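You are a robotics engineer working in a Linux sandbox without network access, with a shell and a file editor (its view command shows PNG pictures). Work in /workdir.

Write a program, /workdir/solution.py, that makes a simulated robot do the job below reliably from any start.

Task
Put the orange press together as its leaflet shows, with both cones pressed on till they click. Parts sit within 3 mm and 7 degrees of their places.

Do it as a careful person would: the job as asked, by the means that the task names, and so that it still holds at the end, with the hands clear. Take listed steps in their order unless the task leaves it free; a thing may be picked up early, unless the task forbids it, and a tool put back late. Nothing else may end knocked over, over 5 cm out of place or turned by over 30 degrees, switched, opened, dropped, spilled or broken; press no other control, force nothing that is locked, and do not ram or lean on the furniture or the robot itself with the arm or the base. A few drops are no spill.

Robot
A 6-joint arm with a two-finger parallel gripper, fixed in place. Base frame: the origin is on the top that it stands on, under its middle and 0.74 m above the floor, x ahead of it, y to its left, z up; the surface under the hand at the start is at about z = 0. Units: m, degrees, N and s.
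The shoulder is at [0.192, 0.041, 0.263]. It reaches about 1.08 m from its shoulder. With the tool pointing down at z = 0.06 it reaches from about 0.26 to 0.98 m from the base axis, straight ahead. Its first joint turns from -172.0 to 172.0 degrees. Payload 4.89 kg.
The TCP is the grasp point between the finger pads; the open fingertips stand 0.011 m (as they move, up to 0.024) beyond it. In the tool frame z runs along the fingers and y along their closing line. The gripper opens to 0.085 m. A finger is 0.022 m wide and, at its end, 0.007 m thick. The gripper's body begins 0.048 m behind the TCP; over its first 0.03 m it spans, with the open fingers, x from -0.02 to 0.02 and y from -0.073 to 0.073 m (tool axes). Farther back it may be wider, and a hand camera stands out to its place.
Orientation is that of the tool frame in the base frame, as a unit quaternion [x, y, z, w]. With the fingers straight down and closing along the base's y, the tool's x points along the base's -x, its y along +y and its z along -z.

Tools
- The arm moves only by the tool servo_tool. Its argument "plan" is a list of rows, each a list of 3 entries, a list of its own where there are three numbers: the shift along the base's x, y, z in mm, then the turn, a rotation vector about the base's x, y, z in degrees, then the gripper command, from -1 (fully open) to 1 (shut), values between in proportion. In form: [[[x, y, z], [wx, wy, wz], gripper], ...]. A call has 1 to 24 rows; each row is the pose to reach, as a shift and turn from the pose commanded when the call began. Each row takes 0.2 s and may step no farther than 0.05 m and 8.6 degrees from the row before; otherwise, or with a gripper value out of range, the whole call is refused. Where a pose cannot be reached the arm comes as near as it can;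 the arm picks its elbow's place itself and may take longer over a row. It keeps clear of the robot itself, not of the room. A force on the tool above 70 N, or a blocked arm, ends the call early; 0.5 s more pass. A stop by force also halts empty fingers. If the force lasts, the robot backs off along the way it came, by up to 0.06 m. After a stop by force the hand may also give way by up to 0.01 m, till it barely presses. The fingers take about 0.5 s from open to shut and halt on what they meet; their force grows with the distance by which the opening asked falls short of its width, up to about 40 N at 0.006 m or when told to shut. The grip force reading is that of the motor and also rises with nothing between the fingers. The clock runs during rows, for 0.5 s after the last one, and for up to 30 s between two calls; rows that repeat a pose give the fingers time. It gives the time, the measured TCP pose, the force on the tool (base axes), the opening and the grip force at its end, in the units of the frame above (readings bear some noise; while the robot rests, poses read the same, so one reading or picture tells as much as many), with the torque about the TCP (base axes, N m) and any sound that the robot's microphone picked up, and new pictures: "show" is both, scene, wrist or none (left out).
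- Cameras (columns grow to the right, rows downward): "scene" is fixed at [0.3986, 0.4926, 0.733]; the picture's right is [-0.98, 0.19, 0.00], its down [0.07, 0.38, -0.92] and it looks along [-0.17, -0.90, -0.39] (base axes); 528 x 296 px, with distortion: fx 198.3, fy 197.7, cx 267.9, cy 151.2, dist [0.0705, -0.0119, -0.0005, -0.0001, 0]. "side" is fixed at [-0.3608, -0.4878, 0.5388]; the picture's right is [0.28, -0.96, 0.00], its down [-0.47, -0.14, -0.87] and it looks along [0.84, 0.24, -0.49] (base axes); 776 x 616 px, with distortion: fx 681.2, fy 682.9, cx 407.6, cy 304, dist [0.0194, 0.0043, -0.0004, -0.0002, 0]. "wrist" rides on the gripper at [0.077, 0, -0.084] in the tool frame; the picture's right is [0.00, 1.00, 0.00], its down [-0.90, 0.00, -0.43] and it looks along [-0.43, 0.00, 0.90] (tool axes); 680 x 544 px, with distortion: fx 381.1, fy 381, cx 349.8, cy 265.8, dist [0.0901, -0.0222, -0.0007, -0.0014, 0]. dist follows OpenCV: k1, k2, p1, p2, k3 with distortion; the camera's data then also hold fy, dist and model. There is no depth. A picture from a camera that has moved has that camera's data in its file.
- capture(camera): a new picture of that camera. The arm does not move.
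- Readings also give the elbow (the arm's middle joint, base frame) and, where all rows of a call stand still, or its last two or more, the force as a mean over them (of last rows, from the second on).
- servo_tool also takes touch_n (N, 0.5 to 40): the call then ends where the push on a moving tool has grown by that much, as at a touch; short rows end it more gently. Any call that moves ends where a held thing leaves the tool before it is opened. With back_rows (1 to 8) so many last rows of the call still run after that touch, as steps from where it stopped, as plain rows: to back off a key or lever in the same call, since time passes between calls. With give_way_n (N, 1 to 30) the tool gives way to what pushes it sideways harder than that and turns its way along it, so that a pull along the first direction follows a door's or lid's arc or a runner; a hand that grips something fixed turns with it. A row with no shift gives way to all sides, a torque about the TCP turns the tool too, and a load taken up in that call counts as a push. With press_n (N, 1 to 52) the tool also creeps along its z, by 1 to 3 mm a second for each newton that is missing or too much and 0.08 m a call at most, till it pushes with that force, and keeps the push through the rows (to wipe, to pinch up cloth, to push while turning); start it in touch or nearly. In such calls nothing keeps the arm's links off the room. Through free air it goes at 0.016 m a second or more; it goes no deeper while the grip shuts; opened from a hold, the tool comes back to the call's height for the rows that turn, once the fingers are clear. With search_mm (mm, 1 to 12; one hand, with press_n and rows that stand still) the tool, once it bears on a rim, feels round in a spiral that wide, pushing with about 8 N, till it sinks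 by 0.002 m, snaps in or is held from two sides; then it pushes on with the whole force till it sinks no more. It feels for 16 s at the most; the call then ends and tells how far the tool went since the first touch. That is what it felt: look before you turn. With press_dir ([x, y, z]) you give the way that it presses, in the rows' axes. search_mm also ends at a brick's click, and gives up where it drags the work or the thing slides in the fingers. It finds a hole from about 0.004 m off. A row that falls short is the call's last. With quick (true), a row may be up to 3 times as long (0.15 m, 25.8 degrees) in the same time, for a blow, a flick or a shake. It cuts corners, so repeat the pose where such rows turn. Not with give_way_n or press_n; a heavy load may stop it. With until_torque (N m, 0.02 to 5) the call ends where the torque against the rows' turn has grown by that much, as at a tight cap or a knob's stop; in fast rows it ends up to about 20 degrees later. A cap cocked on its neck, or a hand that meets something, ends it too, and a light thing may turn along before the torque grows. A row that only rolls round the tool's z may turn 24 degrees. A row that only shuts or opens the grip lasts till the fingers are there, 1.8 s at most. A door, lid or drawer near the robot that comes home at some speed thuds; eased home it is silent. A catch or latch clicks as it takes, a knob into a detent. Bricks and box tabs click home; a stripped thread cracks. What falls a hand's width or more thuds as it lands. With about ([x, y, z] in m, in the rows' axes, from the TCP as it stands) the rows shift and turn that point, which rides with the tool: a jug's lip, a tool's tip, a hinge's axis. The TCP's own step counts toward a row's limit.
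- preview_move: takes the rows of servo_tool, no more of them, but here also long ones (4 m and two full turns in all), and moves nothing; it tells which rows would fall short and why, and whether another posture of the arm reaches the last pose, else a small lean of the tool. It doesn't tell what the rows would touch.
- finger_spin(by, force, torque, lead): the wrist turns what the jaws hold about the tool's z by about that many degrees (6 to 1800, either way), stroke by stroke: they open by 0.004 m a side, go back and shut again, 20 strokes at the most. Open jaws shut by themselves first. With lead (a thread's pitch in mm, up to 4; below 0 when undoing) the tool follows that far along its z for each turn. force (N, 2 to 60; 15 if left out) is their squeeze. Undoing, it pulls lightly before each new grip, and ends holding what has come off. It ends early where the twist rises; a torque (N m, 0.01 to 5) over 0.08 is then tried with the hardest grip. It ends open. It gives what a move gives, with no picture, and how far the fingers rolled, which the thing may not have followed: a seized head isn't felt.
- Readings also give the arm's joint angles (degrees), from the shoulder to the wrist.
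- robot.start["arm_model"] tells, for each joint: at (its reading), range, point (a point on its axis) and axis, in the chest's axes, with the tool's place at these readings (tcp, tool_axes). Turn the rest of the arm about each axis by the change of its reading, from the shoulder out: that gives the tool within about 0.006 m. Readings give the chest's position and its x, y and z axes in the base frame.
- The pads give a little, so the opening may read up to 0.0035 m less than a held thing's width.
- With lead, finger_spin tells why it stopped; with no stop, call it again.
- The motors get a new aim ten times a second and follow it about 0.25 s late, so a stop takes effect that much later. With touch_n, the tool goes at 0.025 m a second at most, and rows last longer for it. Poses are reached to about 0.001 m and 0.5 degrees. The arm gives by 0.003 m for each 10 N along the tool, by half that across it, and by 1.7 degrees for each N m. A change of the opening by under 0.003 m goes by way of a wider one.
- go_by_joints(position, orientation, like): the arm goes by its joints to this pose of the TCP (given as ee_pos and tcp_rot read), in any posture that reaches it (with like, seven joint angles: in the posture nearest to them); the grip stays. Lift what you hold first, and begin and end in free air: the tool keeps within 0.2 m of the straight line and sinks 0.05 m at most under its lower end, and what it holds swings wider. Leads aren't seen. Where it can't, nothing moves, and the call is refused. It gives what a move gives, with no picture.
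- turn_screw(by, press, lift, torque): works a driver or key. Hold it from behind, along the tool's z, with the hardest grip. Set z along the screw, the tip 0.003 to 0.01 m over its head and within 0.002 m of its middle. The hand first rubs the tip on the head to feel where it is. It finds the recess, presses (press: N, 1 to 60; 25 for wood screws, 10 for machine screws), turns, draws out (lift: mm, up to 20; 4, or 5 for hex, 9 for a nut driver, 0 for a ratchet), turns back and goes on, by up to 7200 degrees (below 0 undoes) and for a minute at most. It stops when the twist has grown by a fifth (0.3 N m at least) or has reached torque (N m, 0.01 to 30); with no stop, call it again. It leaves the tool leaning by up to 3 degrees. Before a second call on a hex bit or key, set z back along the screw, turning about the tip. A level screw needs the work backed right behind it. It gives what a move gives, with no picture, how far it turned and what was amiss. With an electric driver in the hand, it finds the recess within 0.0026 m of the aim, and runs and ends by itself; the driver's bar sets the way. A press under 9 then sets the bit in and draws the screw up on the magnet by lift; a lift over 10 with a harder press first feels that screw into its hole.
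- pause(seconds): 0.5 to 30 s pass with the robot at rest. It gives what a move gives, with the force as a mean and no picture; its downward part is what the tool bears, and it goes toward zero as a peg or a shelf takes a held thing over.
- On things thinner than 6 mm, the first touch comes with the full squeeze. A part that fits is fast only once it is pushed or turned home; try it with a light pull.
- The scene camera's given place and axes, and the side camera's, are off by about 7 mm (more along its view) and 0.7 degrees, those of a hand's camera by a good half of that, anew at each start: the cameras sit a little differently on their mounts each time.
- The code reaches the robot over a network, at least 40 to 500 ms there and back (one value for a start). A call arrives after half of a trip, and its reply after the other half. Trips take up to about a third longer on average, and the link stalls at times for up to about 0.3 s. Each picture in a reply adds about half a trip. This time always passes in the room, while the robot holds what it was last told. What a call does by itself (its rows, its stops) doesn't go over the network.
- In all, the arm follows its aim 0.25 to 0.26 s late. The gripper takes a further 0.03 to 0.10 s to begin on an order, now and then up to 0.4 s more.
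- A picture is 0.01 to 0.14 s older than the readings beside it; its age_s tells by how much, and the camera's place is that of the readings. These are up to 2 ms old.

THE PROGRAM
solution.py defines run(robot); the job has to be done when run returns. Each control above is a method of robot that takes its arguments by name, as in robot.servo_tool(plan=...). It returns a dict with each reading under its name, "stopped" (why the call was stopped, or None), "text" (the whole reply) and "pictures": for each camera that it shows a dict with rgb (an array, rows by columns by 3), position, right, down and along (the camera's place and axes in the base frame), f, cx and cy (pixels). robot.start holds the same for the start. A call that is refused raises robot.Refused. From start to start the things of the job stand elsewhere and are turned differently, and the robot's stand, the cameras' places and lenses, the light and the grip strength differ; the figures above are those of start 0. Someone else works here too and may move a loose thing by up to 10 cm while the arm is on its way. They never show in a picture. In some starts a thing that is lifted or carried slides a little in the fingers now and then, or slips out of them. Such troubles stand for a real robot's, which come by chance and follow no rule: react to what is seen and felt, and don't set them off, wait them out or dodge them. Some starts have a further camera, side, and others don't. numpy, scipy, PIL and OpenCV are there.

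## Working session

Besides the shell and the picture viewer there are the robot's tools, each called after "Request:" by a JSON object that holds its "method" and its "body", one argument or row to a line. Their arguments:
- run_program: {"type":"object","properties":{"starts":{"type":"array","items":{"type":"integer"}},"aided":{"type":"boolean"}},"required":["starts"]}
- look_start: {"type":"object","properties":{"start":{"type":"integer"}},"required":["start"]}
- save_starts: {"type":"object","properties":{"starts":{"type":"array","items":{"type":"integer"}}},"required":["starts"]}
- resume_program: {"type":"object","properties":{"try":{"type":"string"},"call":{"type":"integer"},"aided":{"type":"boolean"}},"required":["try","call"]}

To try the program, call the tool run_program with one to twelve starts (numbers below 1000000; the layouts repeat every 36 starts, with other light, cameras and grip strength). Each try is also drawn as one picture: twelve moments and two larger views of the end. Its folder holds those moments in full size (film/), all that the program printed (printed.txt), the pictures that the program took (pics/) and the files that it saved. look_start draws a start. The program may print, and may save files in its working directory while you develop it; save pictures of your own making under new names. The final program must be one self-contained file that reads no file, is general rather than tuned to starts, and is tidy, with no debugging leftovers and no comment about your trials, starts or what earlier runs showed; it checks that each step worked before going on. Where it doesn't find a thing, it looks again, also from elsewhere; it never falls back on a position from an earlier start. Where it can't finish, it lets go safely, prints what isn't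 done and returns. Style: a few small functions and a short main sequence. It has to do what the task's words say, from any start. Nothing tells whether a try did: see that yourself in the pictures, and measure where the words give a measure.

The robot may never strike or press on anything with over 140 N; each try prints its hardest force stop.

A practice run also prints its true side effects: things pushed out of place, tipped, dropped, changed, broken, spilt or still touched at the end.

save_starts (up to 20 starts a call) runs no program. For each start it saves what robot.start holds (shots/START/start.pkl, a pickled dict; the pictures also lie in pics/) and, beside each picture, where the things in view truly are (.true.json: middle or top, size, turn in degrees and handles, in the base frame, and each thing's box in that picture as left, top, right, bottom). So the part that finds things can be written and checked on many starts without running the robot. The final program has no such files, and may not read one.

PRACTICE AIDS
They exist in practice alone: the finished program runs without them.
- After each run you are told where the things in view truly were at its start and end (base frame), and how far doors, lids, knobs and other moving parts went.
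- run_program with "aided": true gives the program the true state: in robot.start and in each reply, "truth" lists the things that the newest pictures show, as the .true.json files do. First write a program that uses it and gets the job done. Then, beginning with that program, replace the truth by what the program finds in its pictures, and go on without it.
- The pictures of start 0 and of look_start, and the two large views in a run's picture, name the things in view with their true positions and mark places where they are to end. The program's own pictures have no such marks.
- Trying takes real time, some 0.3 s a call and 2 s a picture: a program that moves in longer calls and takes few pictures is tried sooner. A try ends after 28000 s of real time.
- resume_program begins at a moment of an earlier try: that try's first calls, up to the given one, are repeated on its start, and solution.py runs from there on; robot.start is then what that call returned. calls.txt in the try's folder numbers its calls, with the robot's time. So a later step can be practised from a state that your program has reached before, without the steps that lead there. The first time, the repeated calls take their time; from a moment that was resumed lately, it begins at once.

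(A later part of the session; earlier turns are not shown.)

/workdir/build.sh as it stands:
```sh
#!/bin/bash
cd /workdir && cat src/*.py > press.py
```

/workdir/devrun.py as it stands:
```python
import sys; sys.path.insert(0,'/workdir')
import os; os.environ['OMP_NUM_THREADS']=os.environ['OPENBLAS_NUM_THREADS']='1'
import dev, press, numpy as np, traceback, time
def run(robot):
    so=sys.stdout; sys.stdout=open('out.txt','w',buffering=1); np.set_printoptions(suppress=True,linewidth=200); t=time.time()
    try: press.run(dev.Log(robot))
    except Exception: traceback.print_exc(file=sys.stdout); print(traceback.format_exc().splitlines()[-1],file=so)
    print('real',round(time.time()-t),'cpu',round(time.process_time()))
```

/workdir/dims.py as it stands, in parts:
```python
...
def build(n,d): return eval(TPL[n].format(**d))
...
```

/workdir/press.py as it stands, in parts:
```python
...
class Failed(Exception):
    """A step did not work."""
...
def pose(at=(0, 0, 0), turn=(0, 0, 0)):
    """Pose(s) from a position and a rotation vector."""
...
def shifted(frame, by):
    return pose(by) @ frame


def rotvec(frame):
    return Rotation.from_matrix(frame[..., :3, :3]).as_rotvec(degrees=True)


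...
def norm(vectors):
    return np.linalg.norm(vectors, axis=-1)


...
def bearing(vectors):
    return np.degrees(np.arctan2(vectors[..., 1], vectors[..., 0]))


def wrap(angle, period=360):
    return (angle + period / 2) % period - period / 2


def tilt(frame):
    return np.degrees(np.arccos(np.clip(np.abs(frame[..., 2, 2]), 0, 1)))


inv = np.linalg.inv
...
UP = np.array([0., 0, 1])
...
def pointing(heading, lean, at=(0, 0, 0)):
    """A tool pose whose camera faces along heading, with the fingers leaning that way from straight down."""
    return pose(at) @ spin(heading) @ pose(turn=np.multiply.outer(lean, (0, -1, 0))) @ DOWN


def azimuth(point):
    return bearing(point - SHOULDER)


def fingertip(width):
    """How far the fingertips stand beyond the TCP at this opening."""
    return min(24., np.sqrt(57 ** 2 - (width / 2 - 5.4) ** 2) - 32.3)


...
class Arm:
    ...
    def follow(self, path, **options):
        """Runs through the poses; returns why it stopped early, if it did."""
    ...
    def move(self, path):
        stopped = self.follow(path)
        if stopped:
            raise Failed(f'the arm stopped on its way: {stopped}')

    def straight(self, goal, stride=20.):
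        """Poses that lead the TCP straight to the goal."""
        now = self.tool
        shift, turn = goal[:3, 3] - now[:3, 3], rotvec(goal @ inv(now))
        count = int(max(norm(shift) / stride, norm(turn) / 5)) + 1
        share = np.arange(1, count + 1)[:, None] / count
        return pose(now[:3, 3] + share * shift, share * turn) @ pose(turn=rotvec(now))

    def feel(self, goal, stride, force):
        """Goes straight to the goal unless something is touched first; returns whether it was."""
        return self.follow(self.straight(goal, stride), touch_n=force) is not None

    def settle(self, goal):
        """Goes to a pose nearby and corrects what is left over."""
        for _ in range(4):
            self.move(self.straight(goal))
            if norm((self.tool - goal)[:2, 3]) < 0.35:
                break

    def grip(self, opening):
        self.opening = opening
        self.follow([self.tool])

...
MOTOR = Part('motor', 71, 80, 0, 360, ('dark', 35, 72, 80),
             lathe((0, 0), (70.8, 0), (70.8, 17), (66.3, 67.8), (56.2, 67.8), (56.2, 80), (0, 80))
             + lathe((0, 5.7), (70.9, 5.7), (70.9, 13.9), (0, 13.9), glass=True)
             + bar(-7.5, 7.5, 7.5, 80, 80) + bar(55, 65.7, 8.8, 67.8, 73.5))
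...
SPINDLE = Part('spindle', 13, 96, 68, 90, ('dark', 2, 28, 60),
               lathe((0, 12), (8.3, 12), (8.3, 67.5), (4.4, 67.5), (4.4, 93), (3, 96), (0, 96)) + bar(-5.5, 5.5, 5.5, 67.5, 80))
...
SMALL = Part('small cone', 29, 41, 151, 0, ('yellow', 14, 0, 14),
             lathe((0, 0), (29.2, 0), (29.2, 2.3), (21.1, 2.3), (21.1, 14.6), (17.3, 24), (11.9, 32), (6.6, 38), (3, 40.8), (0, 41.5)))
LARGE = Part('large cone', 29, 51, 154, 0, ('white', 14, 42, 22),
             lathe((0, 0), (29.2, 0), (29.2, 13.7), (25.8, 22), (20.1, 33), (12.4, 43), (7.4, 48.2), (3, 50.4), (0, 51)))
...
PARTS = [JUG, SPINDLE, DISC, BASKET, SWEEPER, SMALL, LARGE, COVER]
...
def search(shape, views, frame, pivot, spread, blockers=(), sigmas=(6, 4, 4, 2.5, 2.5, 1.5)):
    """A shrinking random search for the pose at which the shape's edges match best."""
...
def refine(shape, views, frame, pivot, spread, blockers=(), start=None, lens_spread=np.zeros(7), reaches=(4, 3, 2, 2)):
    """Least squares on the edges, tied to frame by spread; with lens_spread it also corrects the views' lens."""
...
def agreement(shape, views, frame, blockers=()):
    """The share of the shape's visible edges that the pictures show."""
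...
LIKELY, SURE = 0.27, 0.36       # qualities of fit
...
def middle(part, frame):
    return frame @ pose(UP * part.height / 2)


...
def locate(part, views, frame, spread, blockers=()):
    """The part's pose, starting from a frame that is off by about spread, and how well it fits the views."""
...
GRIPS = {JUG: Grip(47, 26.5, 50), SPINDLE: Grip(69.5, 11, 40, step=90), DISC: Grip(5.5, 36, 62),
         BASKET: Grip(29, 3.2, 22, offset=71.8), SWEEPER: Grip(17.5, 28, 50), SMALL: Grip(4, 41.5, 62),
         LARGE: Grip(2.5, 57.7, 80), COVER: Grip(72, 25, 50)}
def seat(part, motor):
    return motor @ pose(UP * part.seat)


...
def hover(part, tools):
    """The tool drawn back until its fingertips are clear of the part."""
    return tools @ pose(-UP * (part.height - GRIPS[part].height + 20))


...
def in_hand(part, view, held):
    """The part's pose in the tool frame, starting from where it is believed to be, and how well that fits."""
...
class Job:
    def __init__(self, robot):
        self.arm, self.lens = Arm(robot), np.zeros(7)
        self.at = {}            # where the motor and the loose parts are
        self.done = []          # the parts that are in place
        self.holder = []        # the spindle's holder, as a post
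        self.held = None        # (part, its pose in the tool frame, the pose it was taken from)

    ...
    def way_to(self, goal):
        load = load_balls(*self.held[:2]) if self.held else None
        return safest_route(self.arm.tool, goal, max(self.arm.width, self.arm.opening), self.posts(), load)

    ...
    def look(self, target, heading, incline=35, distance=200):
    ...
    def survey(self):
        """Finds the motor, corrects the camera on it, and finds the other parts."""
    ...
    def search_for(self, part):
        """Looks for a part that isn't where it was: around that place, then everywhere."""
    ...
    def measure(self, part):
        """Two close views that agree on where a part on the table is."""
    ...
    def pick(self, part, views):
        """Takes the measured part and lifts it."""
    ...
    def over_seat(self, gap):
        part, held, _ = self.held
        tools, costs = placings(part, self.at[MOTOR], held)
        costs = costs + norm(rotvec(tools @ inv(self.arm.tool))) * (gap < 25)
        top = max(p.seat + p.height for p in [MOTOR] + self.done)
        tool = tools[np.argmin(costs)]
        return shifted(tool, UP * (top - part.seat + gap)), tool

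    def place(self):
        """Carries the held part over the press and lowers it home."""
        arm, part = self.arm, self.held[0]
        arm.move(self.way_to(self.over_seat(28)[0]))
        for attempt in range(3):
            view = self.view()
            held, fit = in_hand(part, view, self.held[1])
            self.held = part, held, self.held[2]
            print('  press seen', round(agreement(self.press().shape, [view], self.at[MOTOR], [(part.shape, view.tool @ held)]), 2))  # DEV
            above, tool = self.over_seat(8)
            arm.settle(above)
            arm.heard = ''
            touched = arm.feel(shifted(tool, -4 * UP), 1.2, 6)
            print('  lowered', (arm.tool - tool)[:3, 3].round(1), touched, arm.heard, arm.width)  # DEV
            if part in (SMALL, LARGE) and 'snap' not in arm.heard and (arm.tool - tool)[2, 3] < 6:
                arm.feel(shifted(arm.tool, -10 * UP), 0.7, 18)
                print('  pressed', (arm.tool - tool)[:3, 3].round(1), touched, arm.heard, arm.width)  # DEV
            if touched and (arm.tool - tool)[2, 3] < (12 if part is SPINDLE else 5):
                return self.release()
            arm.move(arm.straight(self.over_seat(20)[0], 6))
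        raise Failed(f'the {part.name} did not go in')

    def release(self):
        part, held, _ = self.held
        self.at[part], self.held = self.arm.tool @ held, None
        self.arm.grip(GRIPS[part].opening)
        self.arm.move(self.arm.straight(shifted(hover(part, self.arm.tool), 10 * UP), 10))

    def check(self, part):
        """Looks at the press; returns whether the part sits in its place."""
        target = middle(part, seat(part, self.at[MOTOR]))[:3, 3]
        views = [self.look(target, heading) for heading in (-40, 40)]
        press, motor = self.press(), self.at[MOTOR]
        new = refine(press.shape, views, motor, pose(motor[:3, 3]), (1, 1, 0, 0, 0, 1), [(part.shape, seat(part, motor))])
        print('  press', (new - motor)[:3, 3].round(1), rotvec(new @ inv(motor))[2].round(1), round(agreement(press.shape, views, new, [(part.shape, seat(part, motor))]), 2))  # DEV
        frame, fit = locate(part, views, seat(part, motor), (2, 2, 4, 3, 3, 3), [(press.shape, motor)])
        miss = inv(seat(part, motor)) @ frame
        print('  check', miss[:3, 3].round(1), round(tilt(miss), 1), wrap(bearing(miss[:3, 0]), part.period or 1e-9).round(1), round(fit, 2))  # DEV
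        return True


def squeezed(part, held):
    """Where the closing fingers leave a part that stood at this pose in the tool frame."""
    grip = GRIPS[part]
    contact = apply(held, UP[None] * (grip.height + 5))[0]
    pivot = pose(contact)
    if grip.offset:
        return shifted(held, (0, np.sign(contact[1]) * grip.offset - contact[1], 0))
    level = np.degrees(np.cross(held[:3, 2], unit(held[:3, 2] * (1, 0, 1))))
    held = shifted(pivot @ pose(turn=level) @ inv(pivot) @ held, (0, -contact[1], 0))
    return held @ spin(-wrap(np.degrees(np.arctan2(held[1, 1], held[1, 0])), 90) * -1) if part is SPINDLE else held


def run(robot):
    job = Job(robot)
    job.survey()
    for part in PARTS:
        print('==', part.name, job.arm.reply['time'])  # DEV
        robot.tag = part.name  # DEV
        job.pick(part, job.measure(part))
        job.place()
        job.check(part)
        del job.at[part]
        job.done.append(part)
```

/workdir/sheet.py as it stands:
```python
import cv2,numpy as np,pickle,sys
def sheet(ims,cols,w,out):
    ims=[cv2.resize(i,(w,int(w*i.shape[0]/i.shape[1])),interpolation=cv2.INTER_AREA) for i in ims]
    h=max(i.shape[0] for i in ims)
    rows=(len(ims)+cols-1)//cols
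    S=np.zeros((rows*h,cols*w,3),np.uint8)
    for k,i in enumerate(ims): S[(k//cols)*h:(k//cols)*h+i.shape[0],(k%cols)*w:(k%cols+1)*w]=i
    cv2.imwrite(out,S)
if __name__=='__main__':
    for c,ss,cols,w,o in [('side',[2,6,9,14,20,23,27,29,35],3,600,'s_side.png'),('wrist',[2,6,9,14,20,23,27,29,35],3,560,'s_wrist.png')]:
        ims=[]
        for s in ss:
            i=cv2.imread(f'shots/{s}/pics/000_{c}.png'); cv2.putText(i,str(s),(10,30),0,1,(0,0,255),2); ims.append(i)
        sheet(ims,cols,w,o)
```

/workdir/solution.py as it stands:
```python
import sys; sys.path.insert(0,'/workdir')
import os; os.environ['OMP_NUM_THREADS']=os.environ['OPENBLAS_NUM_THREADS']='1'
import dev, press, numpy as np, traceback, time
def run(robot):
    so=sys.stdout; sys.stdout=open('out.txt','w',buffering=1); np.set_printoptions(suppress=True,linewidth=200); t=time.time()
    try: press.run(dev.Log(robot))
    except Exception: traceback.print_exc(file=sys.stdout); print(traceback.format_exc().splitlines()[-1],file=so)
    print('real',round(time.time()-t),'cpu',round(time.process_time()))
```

```bash
cd /workdir; cat src/f_fit.py src/g_find.py; cat runs/014_start14/out.txt; ls runs; cat dv.py
```

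```text
# ---------------------------------------------------------------- fitting shapes to pictures

def nudged(frame, pivot, change):
    return pivot @ pose(change[..., :3], change[..., 3:6]) @ inv(pivot) @ frame


def search(shape, views, frame, pivot, spread, blockers=(), sigmas=(6, 4, 4, 2.5, 2.5, 1.5)):
    """A shrinking random search for the pose at which the shape's edges match best."""
    random = np.random.default_rng(0)
    mean, scatter = np.zeros(6), np.diag(np.square(spread))
    for sigma in sigmas:
        edges = [(view, *view.edges(shape, nudged(frame, pivot, mean), blockers)) for view in views]
        for _ in range(2):
            changes = np.vstack([mean, random.multivariate_normal(mean, scatter, 300)])
            frames, score, total = nudged(frame, pivot, changes), 0, 1
            for view, points, normals, weights, _ in edges:
                some = random.permutation(len(points))[:150]
                if len(some):
                    score = score + view.match(view.project(points[some], frames), normals[some], sigma) @ weights[some]
                    total += weights[some].sum()
            score = score / total - 0.004 * norm(changes / np.maximum(spread, 1e-6)) ** 2
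            best = changes[np.argsort(-score)[:25]]
            mean, scatter = best[:12].mean(0), 0.75 * np.cov(best.T) + 0.25 * scatter
    return nudged(frame, pivot, mean)


def refine(shape, views, frame, pivot, spread, blockers=(), start=None, lens_spread=np.zeros(7), reaches=(4, 3, 2, 2)):
    """Least squares on the edges, tied to frame by spread; with lens_spread it also corrects the views' lens."""
    lens, scale = views[0].lens, np.r_[spread, lens_spread]
    loose = np.flatnonzero(scale)
    first = np.eye(4) if start is None else inv(pivot) @ start @ inv(frame) @ pivot
    values = np.r_[first[:3, 3], rotvec(first), lens]
    for reach in reaches:
        now, pairs = nudged(frame, pivot, values), []
        for view in views:
            points, normals, weights, _ = view.edges(shape, now, blockers)
            if len(points):
                pixels = view.project(points, now)
                offsets, strengths = view.nearest_edges(pixels, normals, reach)
                pairs.append((view, points, normals, pixels + offsets[:, None] * normals, weights * strengths / (strengths + 0.06)))
        if not pairs:
            break

        def misses(v):
            at = nudged(frame, pivot, v)
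            return np.concatenate([((view.project(p, at, v[6:]) - q) * n).sum(1) for view, p, n, q, _ in pairs])

        for _ in range(3):
            miss = misses(values)
            slopes = np.array([misses(values + 0.01 * np.eye(13)[k]) - miss for k in loose]) * 100
            trust = np.concatenate([pair[-1] for pair in pairs]) / (1 + (miss * 4 / reach) ** 2) * 0.5
            tie = scale[loose] ** -2.
            values[loose] -= np.linalg.solve((slopes * trust) @ slopes.T + np.diag(tie), slopes @ (trust * miss) + tie * values[loose])
        lens[:] = values[6:]
    return nudged(frame, pivot, values)


def agreement(shape, views, frame, blockers=()):
    """The share of the shape's visible edges that the pictures show."""
    found, total = 0, 10
    for view in views:
        points, normals, weights, _ = view.edges(shape, frame, blockers)
        if len(points):
            found += np.clip(view.match(view.project(points, frame), normals, 1), 0, None) @ weights
            total += weights.sum()
    return found / total


# ---------------------------------------------------------------- finding the parts

GRID = 5
LIKELY, SURE = 0.27, 0.36       # qualities of fit


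def sweep(part, view, places):
    """Per place: how well the part, standing there, matches the view, and how much of it is in sight."""
    eye = view.camera()[:3, 3]
    frames = pose(places)
    tint, sight = view.tinted(part, frames)
    score, rings = np.zeros(len(places)), norm((places - eye)[:, :2]) // 50
    for ring in np.unique(rings[tint * sight > 0.3]):
        here = np.flatnonzero((rings == ring) & (tint * sight > 0.3))
        for yaw in range(0, 90, 10) if part is SWEEPER else [0]:
            points, normals, weights, _ = part.shape.outline(spin(-yaw)[:3, :3] @ (50 * ring + 25, 0, eye[2] - 4))
            some = np.linspace(0, len(points) - 1, 70).astype(int)
            turned = frames[here] @ spin(bearing(eye - places[here]) + yaw)
            across = unit(normals[some] @ np.swapaxes(turned[:, :3, :3], 1, 2) @ view.camera()[:3, :2])
            pixels = view.project(points[some], turned)
            seen = sample(view.free, pixels) @ weights[some] + 0.1 * weights[some].sum()
            score[here] = np.maximum(score[here], view.match(pixels, across, 2.5) @ weights[some] / seen * tint[here])
    return score, sight * 500 / np.maximum(norm(places - eye), 300)


def candidates(part, views, posts, near, within, count=3):
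    """The places on the table, best first, where the views suggest that the part stands."""
    steps = np.arange(-within, within + 1, GRID)
    x, y = np.meshgrid(steps + near[0], steps + near[1])
    places = np.dstack([x, y, 0 * x + 4])
    inside = (np.hypot(x - near[0], y - near[1]) < within) & (x > -250)
    inside &= gaps(places[..., None, :], 0.6 * part.radius, posts) > 0
    total, weight = np.zeros(x.shape), np.full(x.shape, 0.4)
    for view in views:
        here = inside & (sample(cv2.dilate(view.free, np.ones((41, 41))), view.project(places + UP * part.patch[-1])) > 0)
        score, sight = np.zeros((2,) + x.shape)
        if here.any():
            score[here], sight[here] = sweep(part, view, places[here])
        total += cv2.dilate(score, np.ones((3, 3))) * sight
        weight += sight
    total, found = blur(total / weight, 0.7), []
    while len(found) < count and total.max() > 0.08:
        best = np.unravel_index(np.argmax(total), x.shape)
        found.append(places[best])
        total[norm(places - places[best]) < 30] = 0
    return found


def middle(part, frame):
    return frame @ pose(UP * part.height / 2)


def best_yaw(part, views, frame, blockers=()):
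    """The frame turned about its axis so that the part's edges match best."""
    if not part.period:
        return frame
    turns = frame @ spin(np.arange(0, part.period, 6 if part.period > 30 else 3))
    scores = np.zeros(len(turns))
    for view, (k, turn) in product(views, enumerate(turns)):
        points, normals, weights, _ = view.edges(part.shape, turn, blockers)
        if len(points):
            scores[k] += view.match(view.project(points, turn), normals, 2.5) @ weights
    return turns[np.argmax(scores)]


def quality(part, views, frame, blockers=()):
    tints = np.array([view.tinted(part, frame) for view in views])
    colour = 1.25 * tints.prod(1).sum() / max(tints[:, 1].sum(), 0.9)
    return agreement(part.shape, views, frame, blockers) * min(1, colour)


def locate(part, views, frame, spread, blockers=()):
    """The part's pose, starting from a frame that is off by about spread, and how well it fits the views."""
    place = middle(part, frame)[:3, 3]
    views = sorted(views, key=lambda v: norm(v.camera()[:3, 3] - place) / (v.tinted(part, frame)[1] + 0.01))[:3]
    views = [v for v in views if v.tinted(part, frame)[1] > 0.3] or views[:1]
    spread = np.array(spread) * (1, 1, 1, 1, 1, part.period > 0)
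    if part.period in (30, 90):
        frame = best_yaw(part, views, frame, blockers)
    rough = best_yaw(part, views, search(part.shape, views, frame, pose(place), spread, blockers), blockers)
    pivot = pose(middle(part, rough)[:3, 3])
    start = search(part.shape, views, rough, pivot, spread / 2, blockers, sigmas=(2.5, 2.5, 1.5))
    frame = refine(part.shape, views, rough, pivot, spread, blockers, start)
    return frame, quality(part, views, frame, blockers)


def play(part):
    """How far off a first guess at a part on the table may be, in mm and degrees."""
    return (6, 6, 3, 0, 0, 6) if part.name in ('motor', 'spindle') else (6, 6, 3, 5, 5, 6)


def spot(part, views, posts, near=SHOULDER, within=1100):
    """The part's pose on the table near a place, or None."""
    fits = []
    for place in candidates(part, views, posts, near, within):
        fits.append(locate(part, views, pose(place), play(part)))
        print('   spot', part.name, place.round(), fits[-1][0][:3, 3].round(1), round(tilt(fits[-1][0]), 1), round(fits[-1][1], 2))  # DEV
        if fits[-1][1] > SURE:
            break
    frame, fit = max(fits, key=lambda f: f[1], default=(None, 0))
    return frame if fit > LIKELY else None


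def post(part, frame):
    """Upright cylinders (x, y, radius, top) that hold the part."""
    centre = middle(part, frame)[:3, 3]
    lean = np.sin(np.radians(tilt(frame)))
    top = centre[2] + part.height / 2 + part.radius * lean
    body = [(*centre[:2], part.radius + part.height / 2 * lean, top)]
    return body + [(*apply(frame, np.array([[88., 0, 40]]))[0, :2], 18, top)] * (part is JUG)
   spot motor [ 525. -330.    4.] [ 527.8 -332.6    1.1] 0.0 0.5
   spot motor [ 528. -338.    4.] [ 528.2 -335.2    0.2] 0.0 0.59
lens [-0.44  1.29  1.11 -0.06  0.07 -0.02 -0.05] [ 529.6 -333.9    0. ] 180.0 [np.float64(0.62), np.float64(0.52), np.float64(0.63), np.float64(0.58)]
   spot basket [ 330. -449.    4.] [ 329.3 -445.8    8.2] 0.3 0.55
   spot pulp disc [ 965. -364.    4.] [ 964.  -360.5    7.4] 7.7 0.42
   spot small cone [ 150. -509.    4.] [ 149.5 -504.9    8.9] 1.0 0.55
   spot cover [ 270. -254.    4.] [ 272.8 -253.     9. ] 0.3 0.43
   spot sweeper [ 505. -484.    4.] [ 504.8 -483.4    0.8] 1.5 0.48
   spot spindle [ 375. -274.    4.] [ 372.5 -275.2    9. ] 0.0 0.44
   spot jug [ 750. -259.    4.] [ 747.7 -258.8    8.6] 0.1 0.43
   spot large cone [ 885. -209.    4.] [ 877.8 -207.8    9.4] 0.7 0.65
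== jug 69.4
   spot jug [ 748. -259.    4.] [ 747.5 -258.5    8.1] 0.2 0.56
  measured [ 747.9 -258.5    8.3] 0.3 -174.5 [np.float64(0.53), np.float64(0.5)]
   grasp 150 0 room 79.9 cost 0.0
  hover 0.56
  refit [ 0.1 -0.1  0.1] 0.3
  at grasp [ 0.7 -0.2  0.5] None
  width 26.8
   in hand [-0.  -0.3 -0.2] [-0.   0.1 -0. ] 0.49
   in hand [-0.  -0.4 -0.2] [-0.   0.1 -0. ] 0.49
  press seen 0.68
  lowered [-0.   0.2  0.6] True  26.8
  press [ 0.1 -0.   0. ] 0.2 0.56
  check [-0.1 -0.3  0.2] 0.2 -0.1 0.49
== spindle 141.4
   spot spindle [ 372. -280.    4.] [ 372.5 -277.8    5.2] 0.0 0.45
  measured [ 372.3 -275.6    7.9] 0.0 0.5 [np.float64(0.43), np.float64(0.43)]
   grasp 0 0 room 19.3 cost 3.3
  hover 0.44
  refit [0.  0.1 0.1] 0.0
  at grasp [-1.6  0.8 -1.4] None
  width 10.7
   in hand [-0.3  0.  -0.4] [ 0.4 -0.3  0. ] 0.38
   in hand [ 0.1  0.1 -1. ] [ 0.5 -0.5  0.2] 0.37
  press seen 0.41
  lowered [ 0.2 -0.5  0.2] True  10.7
  press [-0.1 -0.5  0. ] -0.1 0.5
  check [ 0.2  1.3 -0.2] 0.4 1.4 0.42
== pulp disc 206.5
   spot pulp disc [ 964. -360.    4.] [ 962.4 -359.1    7.7] 7.3 0.57
  measured [ 962.6 -359.1    7.8] 7.3 2.0 [np.float64(0.57), np.float64(0.51)]
   grasp 330 25 room 38.4 cost 15.2
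  hover 0.52
  refit [-0.1 -0.1  0.2] 7.3
  at grasp [ 0.7 -0.3  0.9] None
  width 35.5
   in hand [ 0.  -0.6 -0.5] [0.1 0.1 0.2] 0.55
   in hand [ 0.  -0.6 -0.6] [0.1 0.1 0.2] 0.55
  press seen 0.31
  lowered [0.8 0.5 0.8] True  35.5
  press [0.6 0.2 0. ] -0.1 0.46
  check [-1.1 -0.9  0.4] 0.1 -0.3 0.47
== basket 271.3
   spot basket [ 329. -446.    4.] [ 328.6 -445.6    7.8] 0.1 0.6
  measured [ 328.7 -445.7    8. ] 0.1 -0.0 [np.float64(0.59), np.float64(0.58)]
   grasp 300.0 0.0 room 58.9 cost 0.1
  hover 0.47
  refit [0.1 0.  0.1] 0.1
  at grasp [ 1.  -0.4 -0.8] None
  width 3.5
   in hand [ 0.  -0.8  0.4] [ 0.5 -0.5  0.2] 0.5
   in hand [ 0.2 -1.   0.4] [ 0.4 -0.4  0.3] 0.51
  press seen 0.23
  lowered [ 0.8 -0.3 -0. ] True  3.5
  press [-0.   0.3  0. ] -0.0 0.39
  check [-0.2  0.1  0.3] 0.1 -0.0 0.55
== sweeper 330.6
   spot sweeper [ 505. -483.    4.] [ 505.4 -483.9    0. ] 0.4 0.55
  measured [ 505.4 -484.1    0.2] 0.2 1.6 [np.float64(0.56), np.float64(0.49)]
   grasp 315 0 room 24.2 cost 0.1
  hover 0.58
  refit [-0.1 -0.1  0.1] 0.2
  at grasp [1.6 1.3 1.3] None
  width 28.1
   in hand [-0.8 -0.6 -0.3] [ 0.4 -0.4  0.1] 0.56
   in hand [-0.8 -0.6 -0.3] [ 0.2 -0.4  0.1] 0.56
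  press seen 0.42
  lowered [-0.1 -0.7 -0.4] True  28.1
  press [ 0.5 -0.2  0. ] -0.2 0.45
  check [ 0.   0.4 -0.3] 0.1 0.1 0.42
== small cone 390.4
   spot small cone [ 149. -505.    4.] [ 149.  -505.7    7.6] 0.6 0.59
  measured [ 149.3 -505.2    8.6] 0.2 0.0 [np.float64(0.56), np.float64(0.53)]
   grasp 285 0 room 38.5 cost 0.1
  hover 0.52
  refit [-0. -0. -0.] 0.3
  at grasp [-1.2 -0.   0.1] None
  width 41.4
   in hand [ 0.1 -0.4 -0.3] [0.  0.5 0. ] 0.53
   in hand [ 0.6 -0.4 -1.3] [ 0.6 -6.6  0. ] 0.48
  press seen 0.34
  lowered [1.5 0.9 0.3] True snap 41.4
  press [0.4 0.1 0. ] -0.1 0.43
  check [-0.3 -0.3  0.2] 0.8 -0.0 0.58
== large cone 451.3
   spot large cone [ 878. -203.    4.] [ 878.5 -207.6    8.4] 0.5 0.69
  measured [ 878.7 -207.7    8.4] 0.7 0.0 [np.float64(0.67), np.float64(0.67)]
   grasp 345 0 room 39.3 cost 0.0
  hover 0.63
  refit [ 0.  -0.1 -0. ] 0.8
  at grasp [-0.9 -0.6  0. ] None
  width 57.7
   in hand [-0.5 -0.4  0.2] [0.8 0.1 0. ] 0.43
   in hand [-0.5 -0.5  0.5] [-1.2  1.5  0. ] 0.48
  press seen 0.4
  lowered [-0.4  0.5 -0.5] True snap 57.7
  press [-0.3  0.2  0. ] -0.1 0.45
  check [0.5 0.2 0.1] 0.2 -0.0 0.52
== cover 517.9
   spot cover [ 273. -253.    4.] [ 271.9 -253.     8.3] 0.2 0.45
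  measured [ 271.9 -253.1    8.4] 0.2 -0.0 [np.float64(0.44), np.float64(0.46)]
   grasp 315 0 room 85.7 cost 4.7
  hover 0.45
  refit [0. 0. 0.] 0.2
  at grasp [-0.2 -1.6 -0.6] None
  width 25.2
   in hand [ 0.2 -0.3 -0.7] [ 0.1 -0.1  0. ] 0.43
   in hand [ 0.2 -0.4 -0.7] [ 0.1 -0.1  0. ] 0.43
  press seen 0.39
  lowered [-0.1  0.4  0.5] True  25.2
  press [0.1 0.3 0. ] -0.2 0.35
  check [-0.1 -0.3 -0.2] 0.1 0.0 0.51
real 426 cpu 83
002_start1
004_start13
005_start13
006_start3
007_start3
008_start3
009_start3
010_start29
012_start0
012_start9
013_start14
013_start18
013_start2
013_start20
013_start23
013_start27
013_start29
013_start35
013_start4
013_start5
014_start14
014_start3
from press import *
import dev, time, pickle, os
from sheet import sheet
np.set_printoptions(suppress=True,precision=2,linewidth=200)
P=dict(motor=MOTOR,jug=JUG,spindle=SPINDLE,disc=DISC,basket=BASKET,sweeper=SWEEPER,small=SMALL,large=LARGE,cover=COVER)
STARTS=[0,2,4,5,9,14,18,20,23,27,29,35]
def mkview(r,lens):
    class R: start=r
    a=Arm(R); v=View(r['pictures']['wrist'],a.tool,a.width,lens); v.tag=r['tag']; v.n=r['n']; v.truth={dev.NAMES[t['name']]:t for t in r.get('truth',[]) if t['name'] in dev.NAMES}; v.width=a.width
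    return v
def load(s,tags=None,lens=None):
    if lens is None:
        f=f'data/{s}/lens.npy'; lens=np.load(f) if os.path.exists(f) else np.zeros(7)
    return [mkview(r,lens) for r in dev.shots(f'data/{s}' if isinstance(s,int) else s) if tags is None or r['tag'] in tags]
def tpose(n,t):
    c=1000*np.array(t['centre']); c[2]-=P[n].height/2
    if t['tilt']==0: c[2]=1000*t['foot_top_z'][0]
    F=pose(c)@spin(t['yaw'])
    return F@pose((-18,0,0)) if n=='jug' else F
def show(v): return np.clip(((v.image-0.12).clip(0)*0.5)**0.7*255,0,255).astype(np.uint8)[:,:,::-1].copy()
def overlay(v,shape,F,blockers=(),size=480,pad=15,box=None):
    pts,nr,w,g=v.edges(shape,F,blockers); uv=v.project(pts,F)
    if len(uv)==0: return cv2.resize(show(v),(size,size))
    c=(uv.max(0)+uv.min(0))/2; h=(uv.max(0)-uv.min(0)).max()/2+pad
    if box is not None: c,h=np.array(box[:2]),box[2]
    k=size/(2*h); M=np.array([[k,0,size/2-k*c[0]],[0,k,size/2-k*c[1]]])
    im=show(v); im[v.free<0.5]//=2
    im=cv2.warpAffine(im,M,(size,size),flags=cv2.INTER_CUBIC)
    for p,ww in zip(uv,w):
        q=(p-c)*k+size/2; cv2.circle(im,(int(q[0]*16),int(q[1]*16)),18,(255,0,0) if ww>0.41 else (255,255,0),-1,cv2.LINE_AA,4)
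    return im
```

```bash
cd /workdir; python3 - <<'E'
import re
s=open('src/i_job.py').read()
a=s.index("    def place(self):"); b=s.index("def squeezed")
new='''    def place(self):
        """Carries the held part over the press and lowers it home."""
        arm, part = self.arm, self.held[0]
        arm.move(self.way_to(self.over_seat(28)[0]))
        for attempt in range(3):
            view = self.view()
            held, fit = in_hand(part, view, self.held[1])
            self.held = part, held, self.held[2]
            self.expect_press([view], [(part.shape, view.tool @ held)])
            above, tool = self.over_seat(8)
            arm.settle(above)
            arm.heard = ''
            touched = arm.feel(shifted(tool, -4 * UP), 1.2, 6)
            print('  lowered', (arm.tool - tool)[:3, 3].round(1), touched, arm.heard, arm.width)  # DEV
            if part in CONES and 'snap' not in arm.heard and (arm.tool - tool)[2, 3] < 6:
                touched = arm.feel(shifted(arm.tool, -10 * UP), 0.7, 18)
                print('  pressed', (arm.tool - tool)[:3, 3].round(1), touched, arm.heard, arm.width)  # DEV
            if touched and (arm.tool - tool)[2, 3] < (12 if part is SPINDLE else 5):
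                return self.release()
            arm.move(arm.straight(self.over_seat(20)[0], 6))
        raise Failed(f'the {part.name} did not go in')

    def expect_press(self, views, blockers):
        """Fails if the views don't show the press where it was."""
        press, motor = self.press(), self.at[MOTOR]
        frame = search(press.shape, views, motor, pose(motor[:3, 3]), np.array([6, 6, 0, 0, 0, 4]), blockers)
        here, there = (agreement(press.shape, views, f, blockers) for f in (motor, frame))
        print('  press seen', round(here, 2), round(there, 2), (frame - motor)[:2, 3].round(1))  # DEV
        if here < 0.15 or (there > 1.5 * here and norm((frame - motor)[:3, 3]) > 3):
            self.moved = True
            raise Failed('the press has moved')

    def release(self):
        part, held, _ = self.held
        self.at[part], self.held = self.arm.tool @ held, None
        self.arm.grip(GRIPS[part].opening)
        self.arm.move(self.arm.straight(shifted(hover(part, self.arm.tool), 10 * UP), 10))

    def put_back(self):
        """Empties the hand: a part that is still in it goes back where it was taken from."""
        if not self.held:
            return
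        arm, (part, held, origin) = self.arm, self.held
        if arm.width > max(GRIPS[part].width - 3, 1.5):
            tool = origin @ inv(held)
            arm.follow(self.way_to(shifted(tool, 45 * UP)))
            arm.feel(shifted(tool, -8 * UP), 2, 5)
        self.release()

    def click(self, part):
        """Presses a cone that has not clicked yet on its tip, with shut fingers."""
        arm, tip = self.arm, seat(part, self.at[MOTOR])[:3, 3] + UP * part.height
        tool = pointing(azimuth(tip), 0, tip + UP * fingertip(0))
        arm.opening = 0
        arm.move(self.way_to(shifted(tool, 25 * UP)))
        arm.feel(shifted(tool, -10 * UP), 1, 30)
        arm.move(arm.straight(shifted(tool, 30 * UP)))

    def seated(self, part):
        """Looks at the press; returns whether the part sits in its place."""
        press, motor = self.press(), self.at[MOTOR]
        home = seat(part, motor)
        views = [self.look(middle(part, home)[:3, 3], heading) for heading in (-40, 40)]
        new = refine(press.shape, views, motor, pose(motor[:3, 3]), (1, 1, 0, 0, 0, 1), [(part.shape, home)])  # DEV
        print('  press', (new - motor)[:3, 3].round(1), rotvec(new @ inv(motor))[2].round(1), round(agreement(press.shape, views, new, [(part.shape, home)]), 2))  # DEV
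        frame, fit = locate(part, views, home, (2, 2, 4, 3, 3, 3), [(press.shape, motor)])
        miss = inv(home) @ frame
        print('  check', miss[:3, 3].round(1), round(tilt(miss), 1), wrap(bearing(miss[:3, 0]), part.period or 1e-9).round(1), round(fit, 2))  # DEV
        self.at[part] = frame
        return (fit > LIKELY and norm(miss[:3, 3]) < 2.5 and tilt(miss) < 4
                and abs(wrap(bearing(miss[:3, 0]), part.period or 1)) < 5)

    def add(self, part):
        """Puts the part on the press, trying again where a step fails."""
        for _ in range(5):
            try:
                if self.moved:
                    self.search_for(MOTOR)
                    self.moved = False
                self.pick(part, self.measure(part))
                self.place()
                if part in CONES and 'snap' not in self.arm.heard:
                    self.click(part)
                if self.seated(part):
                    del self.at[part]
                    return self.done.append(part)
                raise Failed(f'the {part.name} does not sit right')
            except Failed as trouble:
                print(f'Trying again: {trouble}.')
                self.put_back()
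        raise Failed(f'the {part.name} could not be put on')


'''
s=s[:a]+new+s[b:]
s=s[:s.index("def run(robot)")]+'''def run(robot):
    job = Job(robot)
    try:
        job.survey()
        for part in PARTS:
            print('==', part.name, job.arm.reply['time'])  # DEV
            robot.tag = part.name  # DEV
            job.add(part)
        print('The press is put together.')
    except (Failed, robot.Refused) as trouble:
        print(f'Stopped: {trouble}. Not in place:', ', '.join(part.name for part in PARTS if part not in job.done))
'''
s=s.replace("        self.held = None        # (part","        self.moved = False      # whether the press has to be found anew\n        self.held = None        # (part")
open('src/i_job.py','w').write(s)
s=open('src/d_parts.py').read()
if 'CONES' not in s: open('src/d_parts.py','w').write(s+"CONES = [SMALL, LARGE]\n")
E
cat > final.sh <<'E'
#!/bin/bash
cd /workdir && ./build.sh && grep -v '# DEV$' press.py > final.py && python3 -m pyflakes final.py 2>/dev/null; python3 -c "import final"
E
chmod +x final.sh; ./final.sh; cp final.py solution.py; wc -l solution.py
```

```text
1051 solution.py
```

Request:
{"method": "run_program", "body": {
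  "starts": [0,29]
}}

```text
start 0: the program ran to its end; ended at 612 s after 283 calls; force stops 0; side effects: none; picture: runs/015_start0/film.png
truly, at the start (base frame, m): press motor middle [0.53, -0.334, 0.04], turned 180.0 degrees; juice jug middle [0.752, -0.166, 0.042], turned 76.0 degrees; drive spindle middle [0.375, -0.249, 0.056], turned 180.0 degrees; pulp disc middle [0.873, -0.407, 0.019], turned -179.0 degrees; strainer basket middle [0.337, -0.455, 0.027], turned 155.0 degrees; pulp sweeper middle [0.701, -0.375, 0.021], turned 68.0 degrees; dust cover middle [0.195, -0.264, 0.053], turned 180.0 degrees; small cone middle [0.122, -0.504, 0.025], turned 80.0 degrees; large cone middle [1.056, -0.326, 0.026], turned -35.0 degrees; parts board middle [0.275, -0.334, 0.016], turned 180.0 degrees
truly, at the end (base frame, m): press motor middle [0.53, -0.334, 0.04], turned -180.0 degrees; juice jug middle [0.512, -0.334, 0.104], turned -180.0 degrees; drive spindle middle [0.53, -0.334, 0.116], turned -180.0 degrees; pulp disc middle [0.53, -0.334, 0.123], turned 180.0 degrees; strainer basket middle [0.53, -0.334, 0.136], turned 170.0 degrees; pulp sweeper middle [0.53, -0.334, 0.137], turned 90.0 degrees; dust cover middle [0.531, -0.334, 0.188], turned -150.0 degrees; small cone middle [0.53, -0.334, 0.171], turned 140.0 degrees; large cone middle [0.53, -0.334, 0.179], turned -51.0 degrees; parts board middle [0.275, -0.334, 0.016], turned -180.0 degrees; parts board middle [0.781, -0.329, 0.004], turned -179.0 degrees; orange press leaflet middle [0.781, -0.57, 0.133], turned -179.0 degrees
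The press is put together.

start 29: the program ran to its end; ended at 534 s after 300 calls; force stops 0; side effects: none; picture: runs/015_start29/film.png
truly, at the start (base frame, m): press motor middle [0.496, -0.024, 0.04], turned -45.0 degrees; juice jug middle [0.239, -0.043, 0.04], turned -143.0 degrees; drive spindle middle [0.532, -0.224, 0.056], turned -43.0 degrees; pulp disc middle [0.247, 0.333, 0.017], turned 137.0 degrees; strainer basket middle [0.754, -0.008, 0.019], turned -136.0 degrees; pulp sweeper middle [0.429, 0.157, 0.021], turned -28.0 degrees; dust cover middle [0.673, -0.337, 0.053], turned -43.0 degrees; small cone middle [0.833, -0.199, 0.029], turned -96.0 degrees; large cone middle [0.344, 0.248, 0.034], turned 74.0 degrees; parts board middle [0.663, -0.231, 0.016], turned -43.0 degrees; parts board middle [0.315, 0.155, 0.004], turned -48.0 degrees
truly, at the end (base frame, m): press motor middle [0.496, -0.024, 0.04], turned -45.0 degrees; juice jug middle [0.509, -0.037, 0.104], turned -46.0 degrees; drive spindle middle [0.497, -0.024, 0.116], turned -45.0 degrees; pulp disc middle [0.496, -0.025, 0.123], turned 75.0 degrees; strainer basket middle [0.496, -0.024, 0.137], turned -149.0 degrees; pulp sweeper middle [0.497, -0.024, 0.137], turned -45.0 degrees; dust cover middle [0.497, -0.025, 0.188], turned -14.0 degrees; small cone middle [0.497, -0.024, 0.171], turned -82.0 degrees; large cone middle [0.497, -0.024, 0.179], turned 29.0 degrees; parts board middle [0.315, 0.155, 0.004], turned -48.0 degrees; parts board middle [0.663, -0.231, 0.016], turned -43.0 degrees; orange press leaflet middle [0.502, 0.317, 0.133], turned -46.0 degrees
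The press is put together.
```

```bash
cd /workdir; cp solution.py old/solution_v1.py; cp devrun.py solution.py; df -h . | tail -1; du -sh runs data; ls runs/015_start0 runs/015_start0/pics | head -20
```

```text
/dev/vda        252G  2.5G   79G   4% /
611M	runs
165M	data
runs/015_start0:
calls.txt
film
film.png
pics
printed.txt
solution.py

runs/015_start0/pics:
000_scene.json
000_scene.png
000_side.json
000_side.png
000_wrist.json
000_wrist.png
002_wrist.json
002_wrist.png
005_wrist.json
005_wrist.png
007_wrist.json
```

Request:
{"method": "run_program", "body": {
  "starts": [1,6,7,8,10,11,12,15,16,17,19,21],
  "aided": true
}}

```text
start 1: the program ran to its end; ended at 723 s after 337 calls; force stops 0; side effects: none; picture: runs/016_start1/film.png
truly, at the start (base frame, m): press motor middle [0.536, -0.343, 0.04], turned 172.0 degrees; juice jug middle [0.772, -0.152, 0.042], turned -179.0 degrees; drive spindle middle [0.365, -0.267, 0.056], turned -179.0 degrees; pulp disc middle [0.925, -0.369, 0.019], turned -40.0 degrees; strainer basket middle [0.345, -0.533, 0.024], turned -84.0 degrees; pulp sweeper middle [0.737, -0.387, 0.021], turned 165.0 degrees; dust cover middle [0.271, -0.269, 0.053], turned 93.0 degrees; small cone middle [0.094, -0.512, 0.025], turned 158.0 degrees; large cone middle [0.931, -0.187, 0.034], turned -8.0 degrees
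truly, at the end (base frame, m): press motor middle [0.536, -0.343, 0.04], turned 172.0 degrees; juice jug middle [0.519, -0.341, 0.104], turned 172.0 degrees; drive spindle middle [0.536, -0.343, 0.116], turned 172.0 degrees; pulp disc middle [0.537, -0.343, 0.123], turned -68.0 degrees; strainer basket middle [0.537, -0.343, 0.136], turned -73.0 degrees; pulp sweeper middle [0.537, -0.343, 0.137], turned 172.0 degrees; dust cover middle [0.537, -0.343, 0.188], turned 100.0 degrees; small cone middle [0.536, -0.343, 0.171], turned -150.0 degrees; large cone middle [0.536, -0.343, 0.179], turned -34.0 degrees; parts board middle [0.267, -0.353, 0.016], turned -179.0 degrees; parts board middle [0.793, -0.32, 0.004], turned 180.0 degrees; orange press leaflet middle [0.786, -0.561, 0.133], turned 180.0 degrees

start 6: the program ran to its end; ended at 588 s after 288 calls; force stops 0; side effects: none; picture: runs/016_start6/film.png
truly, at the start (base frame, m): press motor middle [0.53, -0.244, 0.04], turned -95.0 degrees; juice jug middle [0.737, -0.265, 0.044], turned 177.0 degrees; drive spindle middle [0.375, -0.272, 0.056], turned 178.0 degrees; pulp disc middle [0.948, -0.4, 0.019], turned -171.0 degrees; strainer basket middle [0.444, -0.539, 0.024], turned 113.0 degrees; pulp sweeper middle [0.713, -0.419, 0.021], turned -163.0 degrees; dust cover middle [0.195, -0.281, 0.053], turned 178.0 degrees; small cone middle [0.184, -0.468, 0.029], turned 42.0 degrees; large cone middle [0.88, -0.258, 0.034], turned 155.0 degrees
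truly, at the end (base frame, m): press motor middle [0.53, -0.244, 0.04], turned -95.0 degrees; juice jug middle [0.53, -0.262, 0.104], turned -94.0 degrees; drive spindle middle [0.531, -0.244, 0.116], turned 176.0 degrees; pulp disc middle [0.531, -0.244, 0.123], turned 176.0 degrees; strainer basket middle [0.531, -0.244, 0.136], turned 138.0 degrees; pulp sweeper middle [0.531, -0.244, 0.137], turned 176.0 degrees; dust cover middle [0.531, -0.244, 0.188], turned -156.0 degrees; small cone middle [0.531, -0.244, 0.171], turned 82.0 degrees; large cone middle [0.531, -0.244, 0.179], turned 136.0 degrees; parts board middle [0.272, -0.354, 0.016], turned 178.0 degrees; parts board middle [0.792, -0.338, 0.004], turned 177.0 degrees

start 7: the simulator could not run this start; take another

start 8: the program ran to its end; ended at 673 s after 287 calls; force stops 0; side effects: none; picture: runs/016_start8/film.png
truly, at the start (base frame, m): press motor middle [0.53, -0.334, 0.04], turned 180.0 degrees; juice jug middle [0.746, -0.187, 0.044], turned 32.0 degrees; drive spindle middle [0.372, -0.269, 0.056], turned 175.0 degrees; pulp disc middle [0.877, -0.409, 0.019], turned 175.0 degrees; strainer basket middle [0.333, -0.417, 0.027], turned 175.0 degrees; pulp sweeper middle [0.712, -0.4, 0.021], turned -165.0 degrees; dust cover middle [0.192, -0.267, 0.053], turned 175.0 degrees; small cone middle [0.182, -0.477, 0.029], turned -66.0 degrees; large cone middle [0.981, -0.304, 0.03], turned 46.0 degrees; parts board middle [0.265, -0.344, 0.016], turned 175.0 degrees
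truly, at the end (base frame, m): press motor middle [0.53, -0.334, 0.04], turned -180.0 degrees; juice jug middle [0.512, -0.334, 0.104], turned 180.0 degrees; drive spindle middle [0.53, -0.334, 0.116], turned 180.0 degrees; pulp disc middle [0.531, -0.334, 0.123], turned 180.0 degrees; strainer basket middle [0.53, -0.334, 0.136], turned -170.0 degrees; pulp sweeper middle [0.53, -0.334, 0.137], turned -180.0 degrees; dust cover middle [0.531, -0.334, 0.188], turned -155.0 degrees; small cone middle [0.53, -0.334, 0.171], turned -21.0 degrees; large cone middle [0.53, -0.334, 0.179], turned 31.0 degrees; parts board middle [0.265, -0.344, 0.016], turned 175.0 degrees; orange press leaflet middle [0.769, -0.562, 0.133], turned 175.0 degrees; parts board middle [0.794, -0.321, 0.004], turned 175.0 degrees

start 10: the simulator could not run this start; take another

start 11: the simulator could not run this start; take another

start 12: the simulator could not run this start; take another

start 15: the program ran to its end; ended at 844 s after 339 calls; force stops 0; side effects: none; picture: runs/016_start15/film.png
truly, at the start (base frame, m): press motor middle [0.532, -0.325, 0.04], turned 175.0 degrees; juice jug middle [0.662, -0.14, 0.042], turned -174.0 degrees; drive spindle middle [0.376, -0.267, 0.056], turned 178.0 degrees; pulp disc middle [0.88, -0.386, 0.019], turned -179.0 degrees; strainer basket middle [0.357, -0.52, 0.025], turned 4.0 degrees; pulp sweeper middle [0.715, -0.394, 0.021], turned -159.0 degrees; dust cover middle [0.195, -0.277, 0.053], turned 178.0 degrees; small cone middle [0.31, -0.263, 0.029], turned -93.0 degrees; large cone middle [0.942, -0.168, 0.031], turned 70.0 degrees; parts board middle [0.273, -0.349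, 0.016], turned 178.0 degrees
truly, at the end (base frame, m): press motor middle [0.532, -0.325, 0.04], turned 175.0 degrees; juice jug middle [0.514, -0.324, 0.104], turned 176.0 degrees; drive spindle middle [0.532, -0.326, 0.116], turned 175.0 degrees; pulp disc middle [0.532, -0.325, 0.123], turned 176.0 degrees; strainer basket middle [0.533, -0.325, 0.136], turned 51.0 degrees; pulp sweeper middle [0.533, -0.325, 0.137], turned 175.0 degrees; dust cover middle [0.533, -0.325, 0.188], turned -157.0 degrees; small cone middle [0.532, -0.325, 0.171], turned -111.0 degrees; large cone middle [0.532, -0.325, 0.179], turned 50.0 degrees; parts board middle [0.273, -0.349, 0.016], turned 178.0 degrees; parts board middle [0.788, -0.307, 0.004], turned -179.0 degrees; orange press leaflet middle [0.788, -0.549, 0.133], turned -179.0 degrees

start 16: the simulator could not run this start; take another

start 17: the program ran to its end; ended at 658 s after 316 calls; force stops 0; side effects: none; picture: runs/016_start17/film.png
truly, at the start (base frame, m): press motor middle [0.529, -0.334, 0.04], turned 176.0 degrees; juice jug middle [0.743, -0.158, 0.043], turned 15.0 degrees; drive spindle middle [0.372, -0.232, 0.056], turned 176.0 degrees; pulp disc middle [0.87, -0.393, 0.019], turned 180.0 degrees; strainer basket middle [0.286, -0.476, 0.025], turned -91.0 degrees; pulp sweeper middle [0.705, -0.397, 0.021], turned -160.0 degrees; dust cover middle [0.273, -0.203, 0.053], turned -92.0 degrees; small cone middle [0.141, -0.324, 0.029], turned -137.0 degrees; large cone middle [0.949, -0.193, 0.032], turned 3.0 degrees
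truly, at the end (base frame, m): press motor middle [0.529, -0.334, 0.04], turned 176.0 degrees; juice jug middle [0.511, -0.332, 0.104], turned 176.0 degrees; drive spindle middle [0.529, -0.333, 0.116], turned 176.0 degrees; pulp disc middle [0.529, -0.333, 0.123], turned 176.0 degrees; strainer basket middle [0.528, -0.333, 0.136], turned -66.0 degrees; pulp sweeper middle [0.53, -0.333, 0.137], turned 176.0 degrees; dust cover middle [0.528, -0.334, 0.188], turned -81.0 degrees; small cone middle [0.529, -0.333, 0.171], turned -96.0 degrees; large cone middle [0.529, -0.333, 0.179], turned -15.0 degrees; parts board middle [0.266, -0.309, 0.016], turned 176.0 degrees; parts board middle [0.781, -0.312, 0.004], turned 180.0 degrees; orange press leaflet middle [0.774, -0.553, 0.133], turned 180.0 degrees

start 19: the program ran to its end; ended at 617 s after 290 calls; force stops 0; side effects: none; picture: runs/016_start19/film.png
truly, at the start (base frame, m): press motor middle [0.53, -0.334, 0.04], turned 180.0 degrees; juice jug middle [0.728, -0.266, 0.044], turned 178.0 degrees; drive spindle middle [0.375, -0.249, 0.056], turned -180.0 degrees; pulp disc middle [0.921, -0.385, 0.019], turned 90.0 degrees; strainer basket middle [0.145, -0.482, 0.027], turned 149.0 degrees; pulp sweeper middle [0.707, -0.421, 0.021], turned -162.0 degrees; dust cover middle [0.195, -0.264, 0.053], turned 180.0 degrees; small cone middle [0.433, -0.136, 0.021], turned 32.0 degrees; large cone middle [0.884, -0.17, 0.03], turned -136.0 degrees; parts board middle [0.275, -0.334, 0.016], turned 180.0 degrees
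truly, at the end (base frame, m): press motor middle [0.53, -0.334, 0.04], turned 180.0 degrees; juice jug middle [0.511, -0.335, 0.104], turned -180.0 degrees; drive spindle middle [0.53, -0.334, 0.116], turned -180.0 degrees; pulp disc middle [0.53, -0.334, 0.123], turned 90.0 degrees; strainer basket middle [0.529, -0.335, 0.136], turned -165.0 degrees; pulp sweeper middle [0.53, -0.334, 0.137], turned 180.0 degrees; dust cover middle [0.529, -0.334, 0.188], turned -150.0 degrees; small cone middle [0.53, -0.334, 0.171], turned 17.0 degrees; large cone middle [0.53, -0.334, 0.179], turned -121.0 degrees; parts board middle [0.275, -0.334, 0.016], turned 180.0 degrees; parts board middle [0.785, -0.338, 0.004], turned 178.0 degrees; orange press leaflet middle [0.773, -0.579, 0.133], turned 178.0 degrees

start 21: the program ran to its end; ended at 826 s after 342 calls; force stops 0; side effects: none; picture: runs/016_start21/film.png
truly, at the start (base frame, m): press motor middle [0.529, -0.287, 0.04], turned -93.0 degrees; juice jug middle [0.708, -0.265, 0.044], turned 84.0 degrees; drive spindle middle [0.374, -0.244, 0.056], turned 179.0 degrees; pulp disc middle [0.91, -0.372, 0.019], turned -135.0 degrees; strainer basket middle [0.262, -0.447, 0.027], turned 53.0 degrees; pulp sweeper middle [0.504, -0.503, 0.013], turned 0.0 degrees; dust cover middle [0.194, -0.256, 0.053], turned 179.0 degrees; small cone middle [0.074, -0.402, 0.021], turned 176.0 degrees; large cone middle [0.956, -0.202, 0.03], turned 111.0 degrees; parts board middle [0.273, -0.327, 0.016], turned 179.0 degrees
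truly, at the end (base frame, m): press motor middle [0.529, -0.287, 0.04], turned -93.0 degrees; juice jug middle [0.528, -0.306, 0.104], turned -93.0 degrees; drive spindle middle [0.529, -0.287, 0.116], turned 177.0 degrees; pulp disc middle [0.529, -0.288, 0.123], turned -153.0 degrees; strainer basket middle [0.529, -0.287, 0.136], turned 94.0 degrees; pulp sweeper middle [0.529, -0.288, 0.137], turned -3.0 degrees; dust cover middle [0.529, -0.286, 0.188], turned -155.0 degrees; small cone middle [0.529, -0.287, 0.171], turned -157.0 degrees; large cone middle [0.529, -0.287, 0.179], turned 92.0 degrees; parts board middle [0.273, -0.327, 0.016], turned 179.0 degrees; parts board middle [0.785, -0.334, 0.004], turned 180.0 degrees; orange press leaflet middle [0.78, -0.575, 0.133], turned 180.0 degrees
```

```bash
cd /workdir; ls -d runs/016*; for d in runs/016*; do echo "## $d $(tail -1 $d/out.txt)"; grep -E "Trying|Stopped|Traceback|Error" $d/out.txt; done; free -m; ls runs/016_start7 2>/dev/null
```

```text
runs/016_start1
runs/016_start10
runs/016_start11
runs/016_start12
runs/016_start15
runs/016_start16
runs/016_start17
runs/016_start19
runs/016_start21
runs/016_start6
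runs/016_start7
runs/016_start8
## runs/016_start1 real 1396 cpu 105
Trying again: the arm stopped on its way: stopped in row 12: the held thing left the tool; the commanded pose is now the measured one.
Trying again: the arm stopped on its way: stopped in row 8: the held thing left the tool; the commanded pose is now the measured one.
## runs/016_start10    spot motor [ 520. -256.    4.] [ 524.7 -252.6   -4. ] 0.0 0.59
## runs/016_start11    spot spindle [ 365. -264.    4.] [ 366.6 -260.4    9. ] 0.0 0.44
## runs/016_start12    spot basket [ 344. -429.    4.] [ 345.6 -425.6    7.8] 0.2 0.52
## runs/016_start15 real 1465 cpu 108
Trying again: the arm stopped on its way: stopped in row 8: the held thing left the tool; the commanded pose is now the measured one.
Trying again: the arm stopped on its way: stopped in row 1: the held thing left the tool; the commanded pose is now the measured one.
Trying again: the arm stopped on its way: stopped in row 3: the held thing left the tool; the commanded pose is now the measured one.
## runs/016_start16    spot motor [ 530. -335.    4.] [ 527.1 -335.6    1.1] 0.0 0.43
## runs/016_start17 real 1373 cpu 109
Trying again: the pulp disc has moved.
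Trying again: the arm stopped on its way: stopped in row 1: the held thing left the tool; the commanded pose is now the measured one.
## runs/016_start19 real 1322 cpu 104
## runs/016_start21 real 1401 cpu 107
Trying again: the small cone has moved.
## runs/016_start6 real 1303 cpu 104
## runs/016_start7    spot motor [ 480. -270.    4.] [ 485.9 -271.4   -2.8] 0.0 0.51
## runs/016_start8 real 1367 cpu 102
               total        used        free      shared  buff/cache   available
Mem:            3987         412        3281          13         552        3574
Swap:              0           0           0
log
out.txt
pics
printed.txt
solution.py
```

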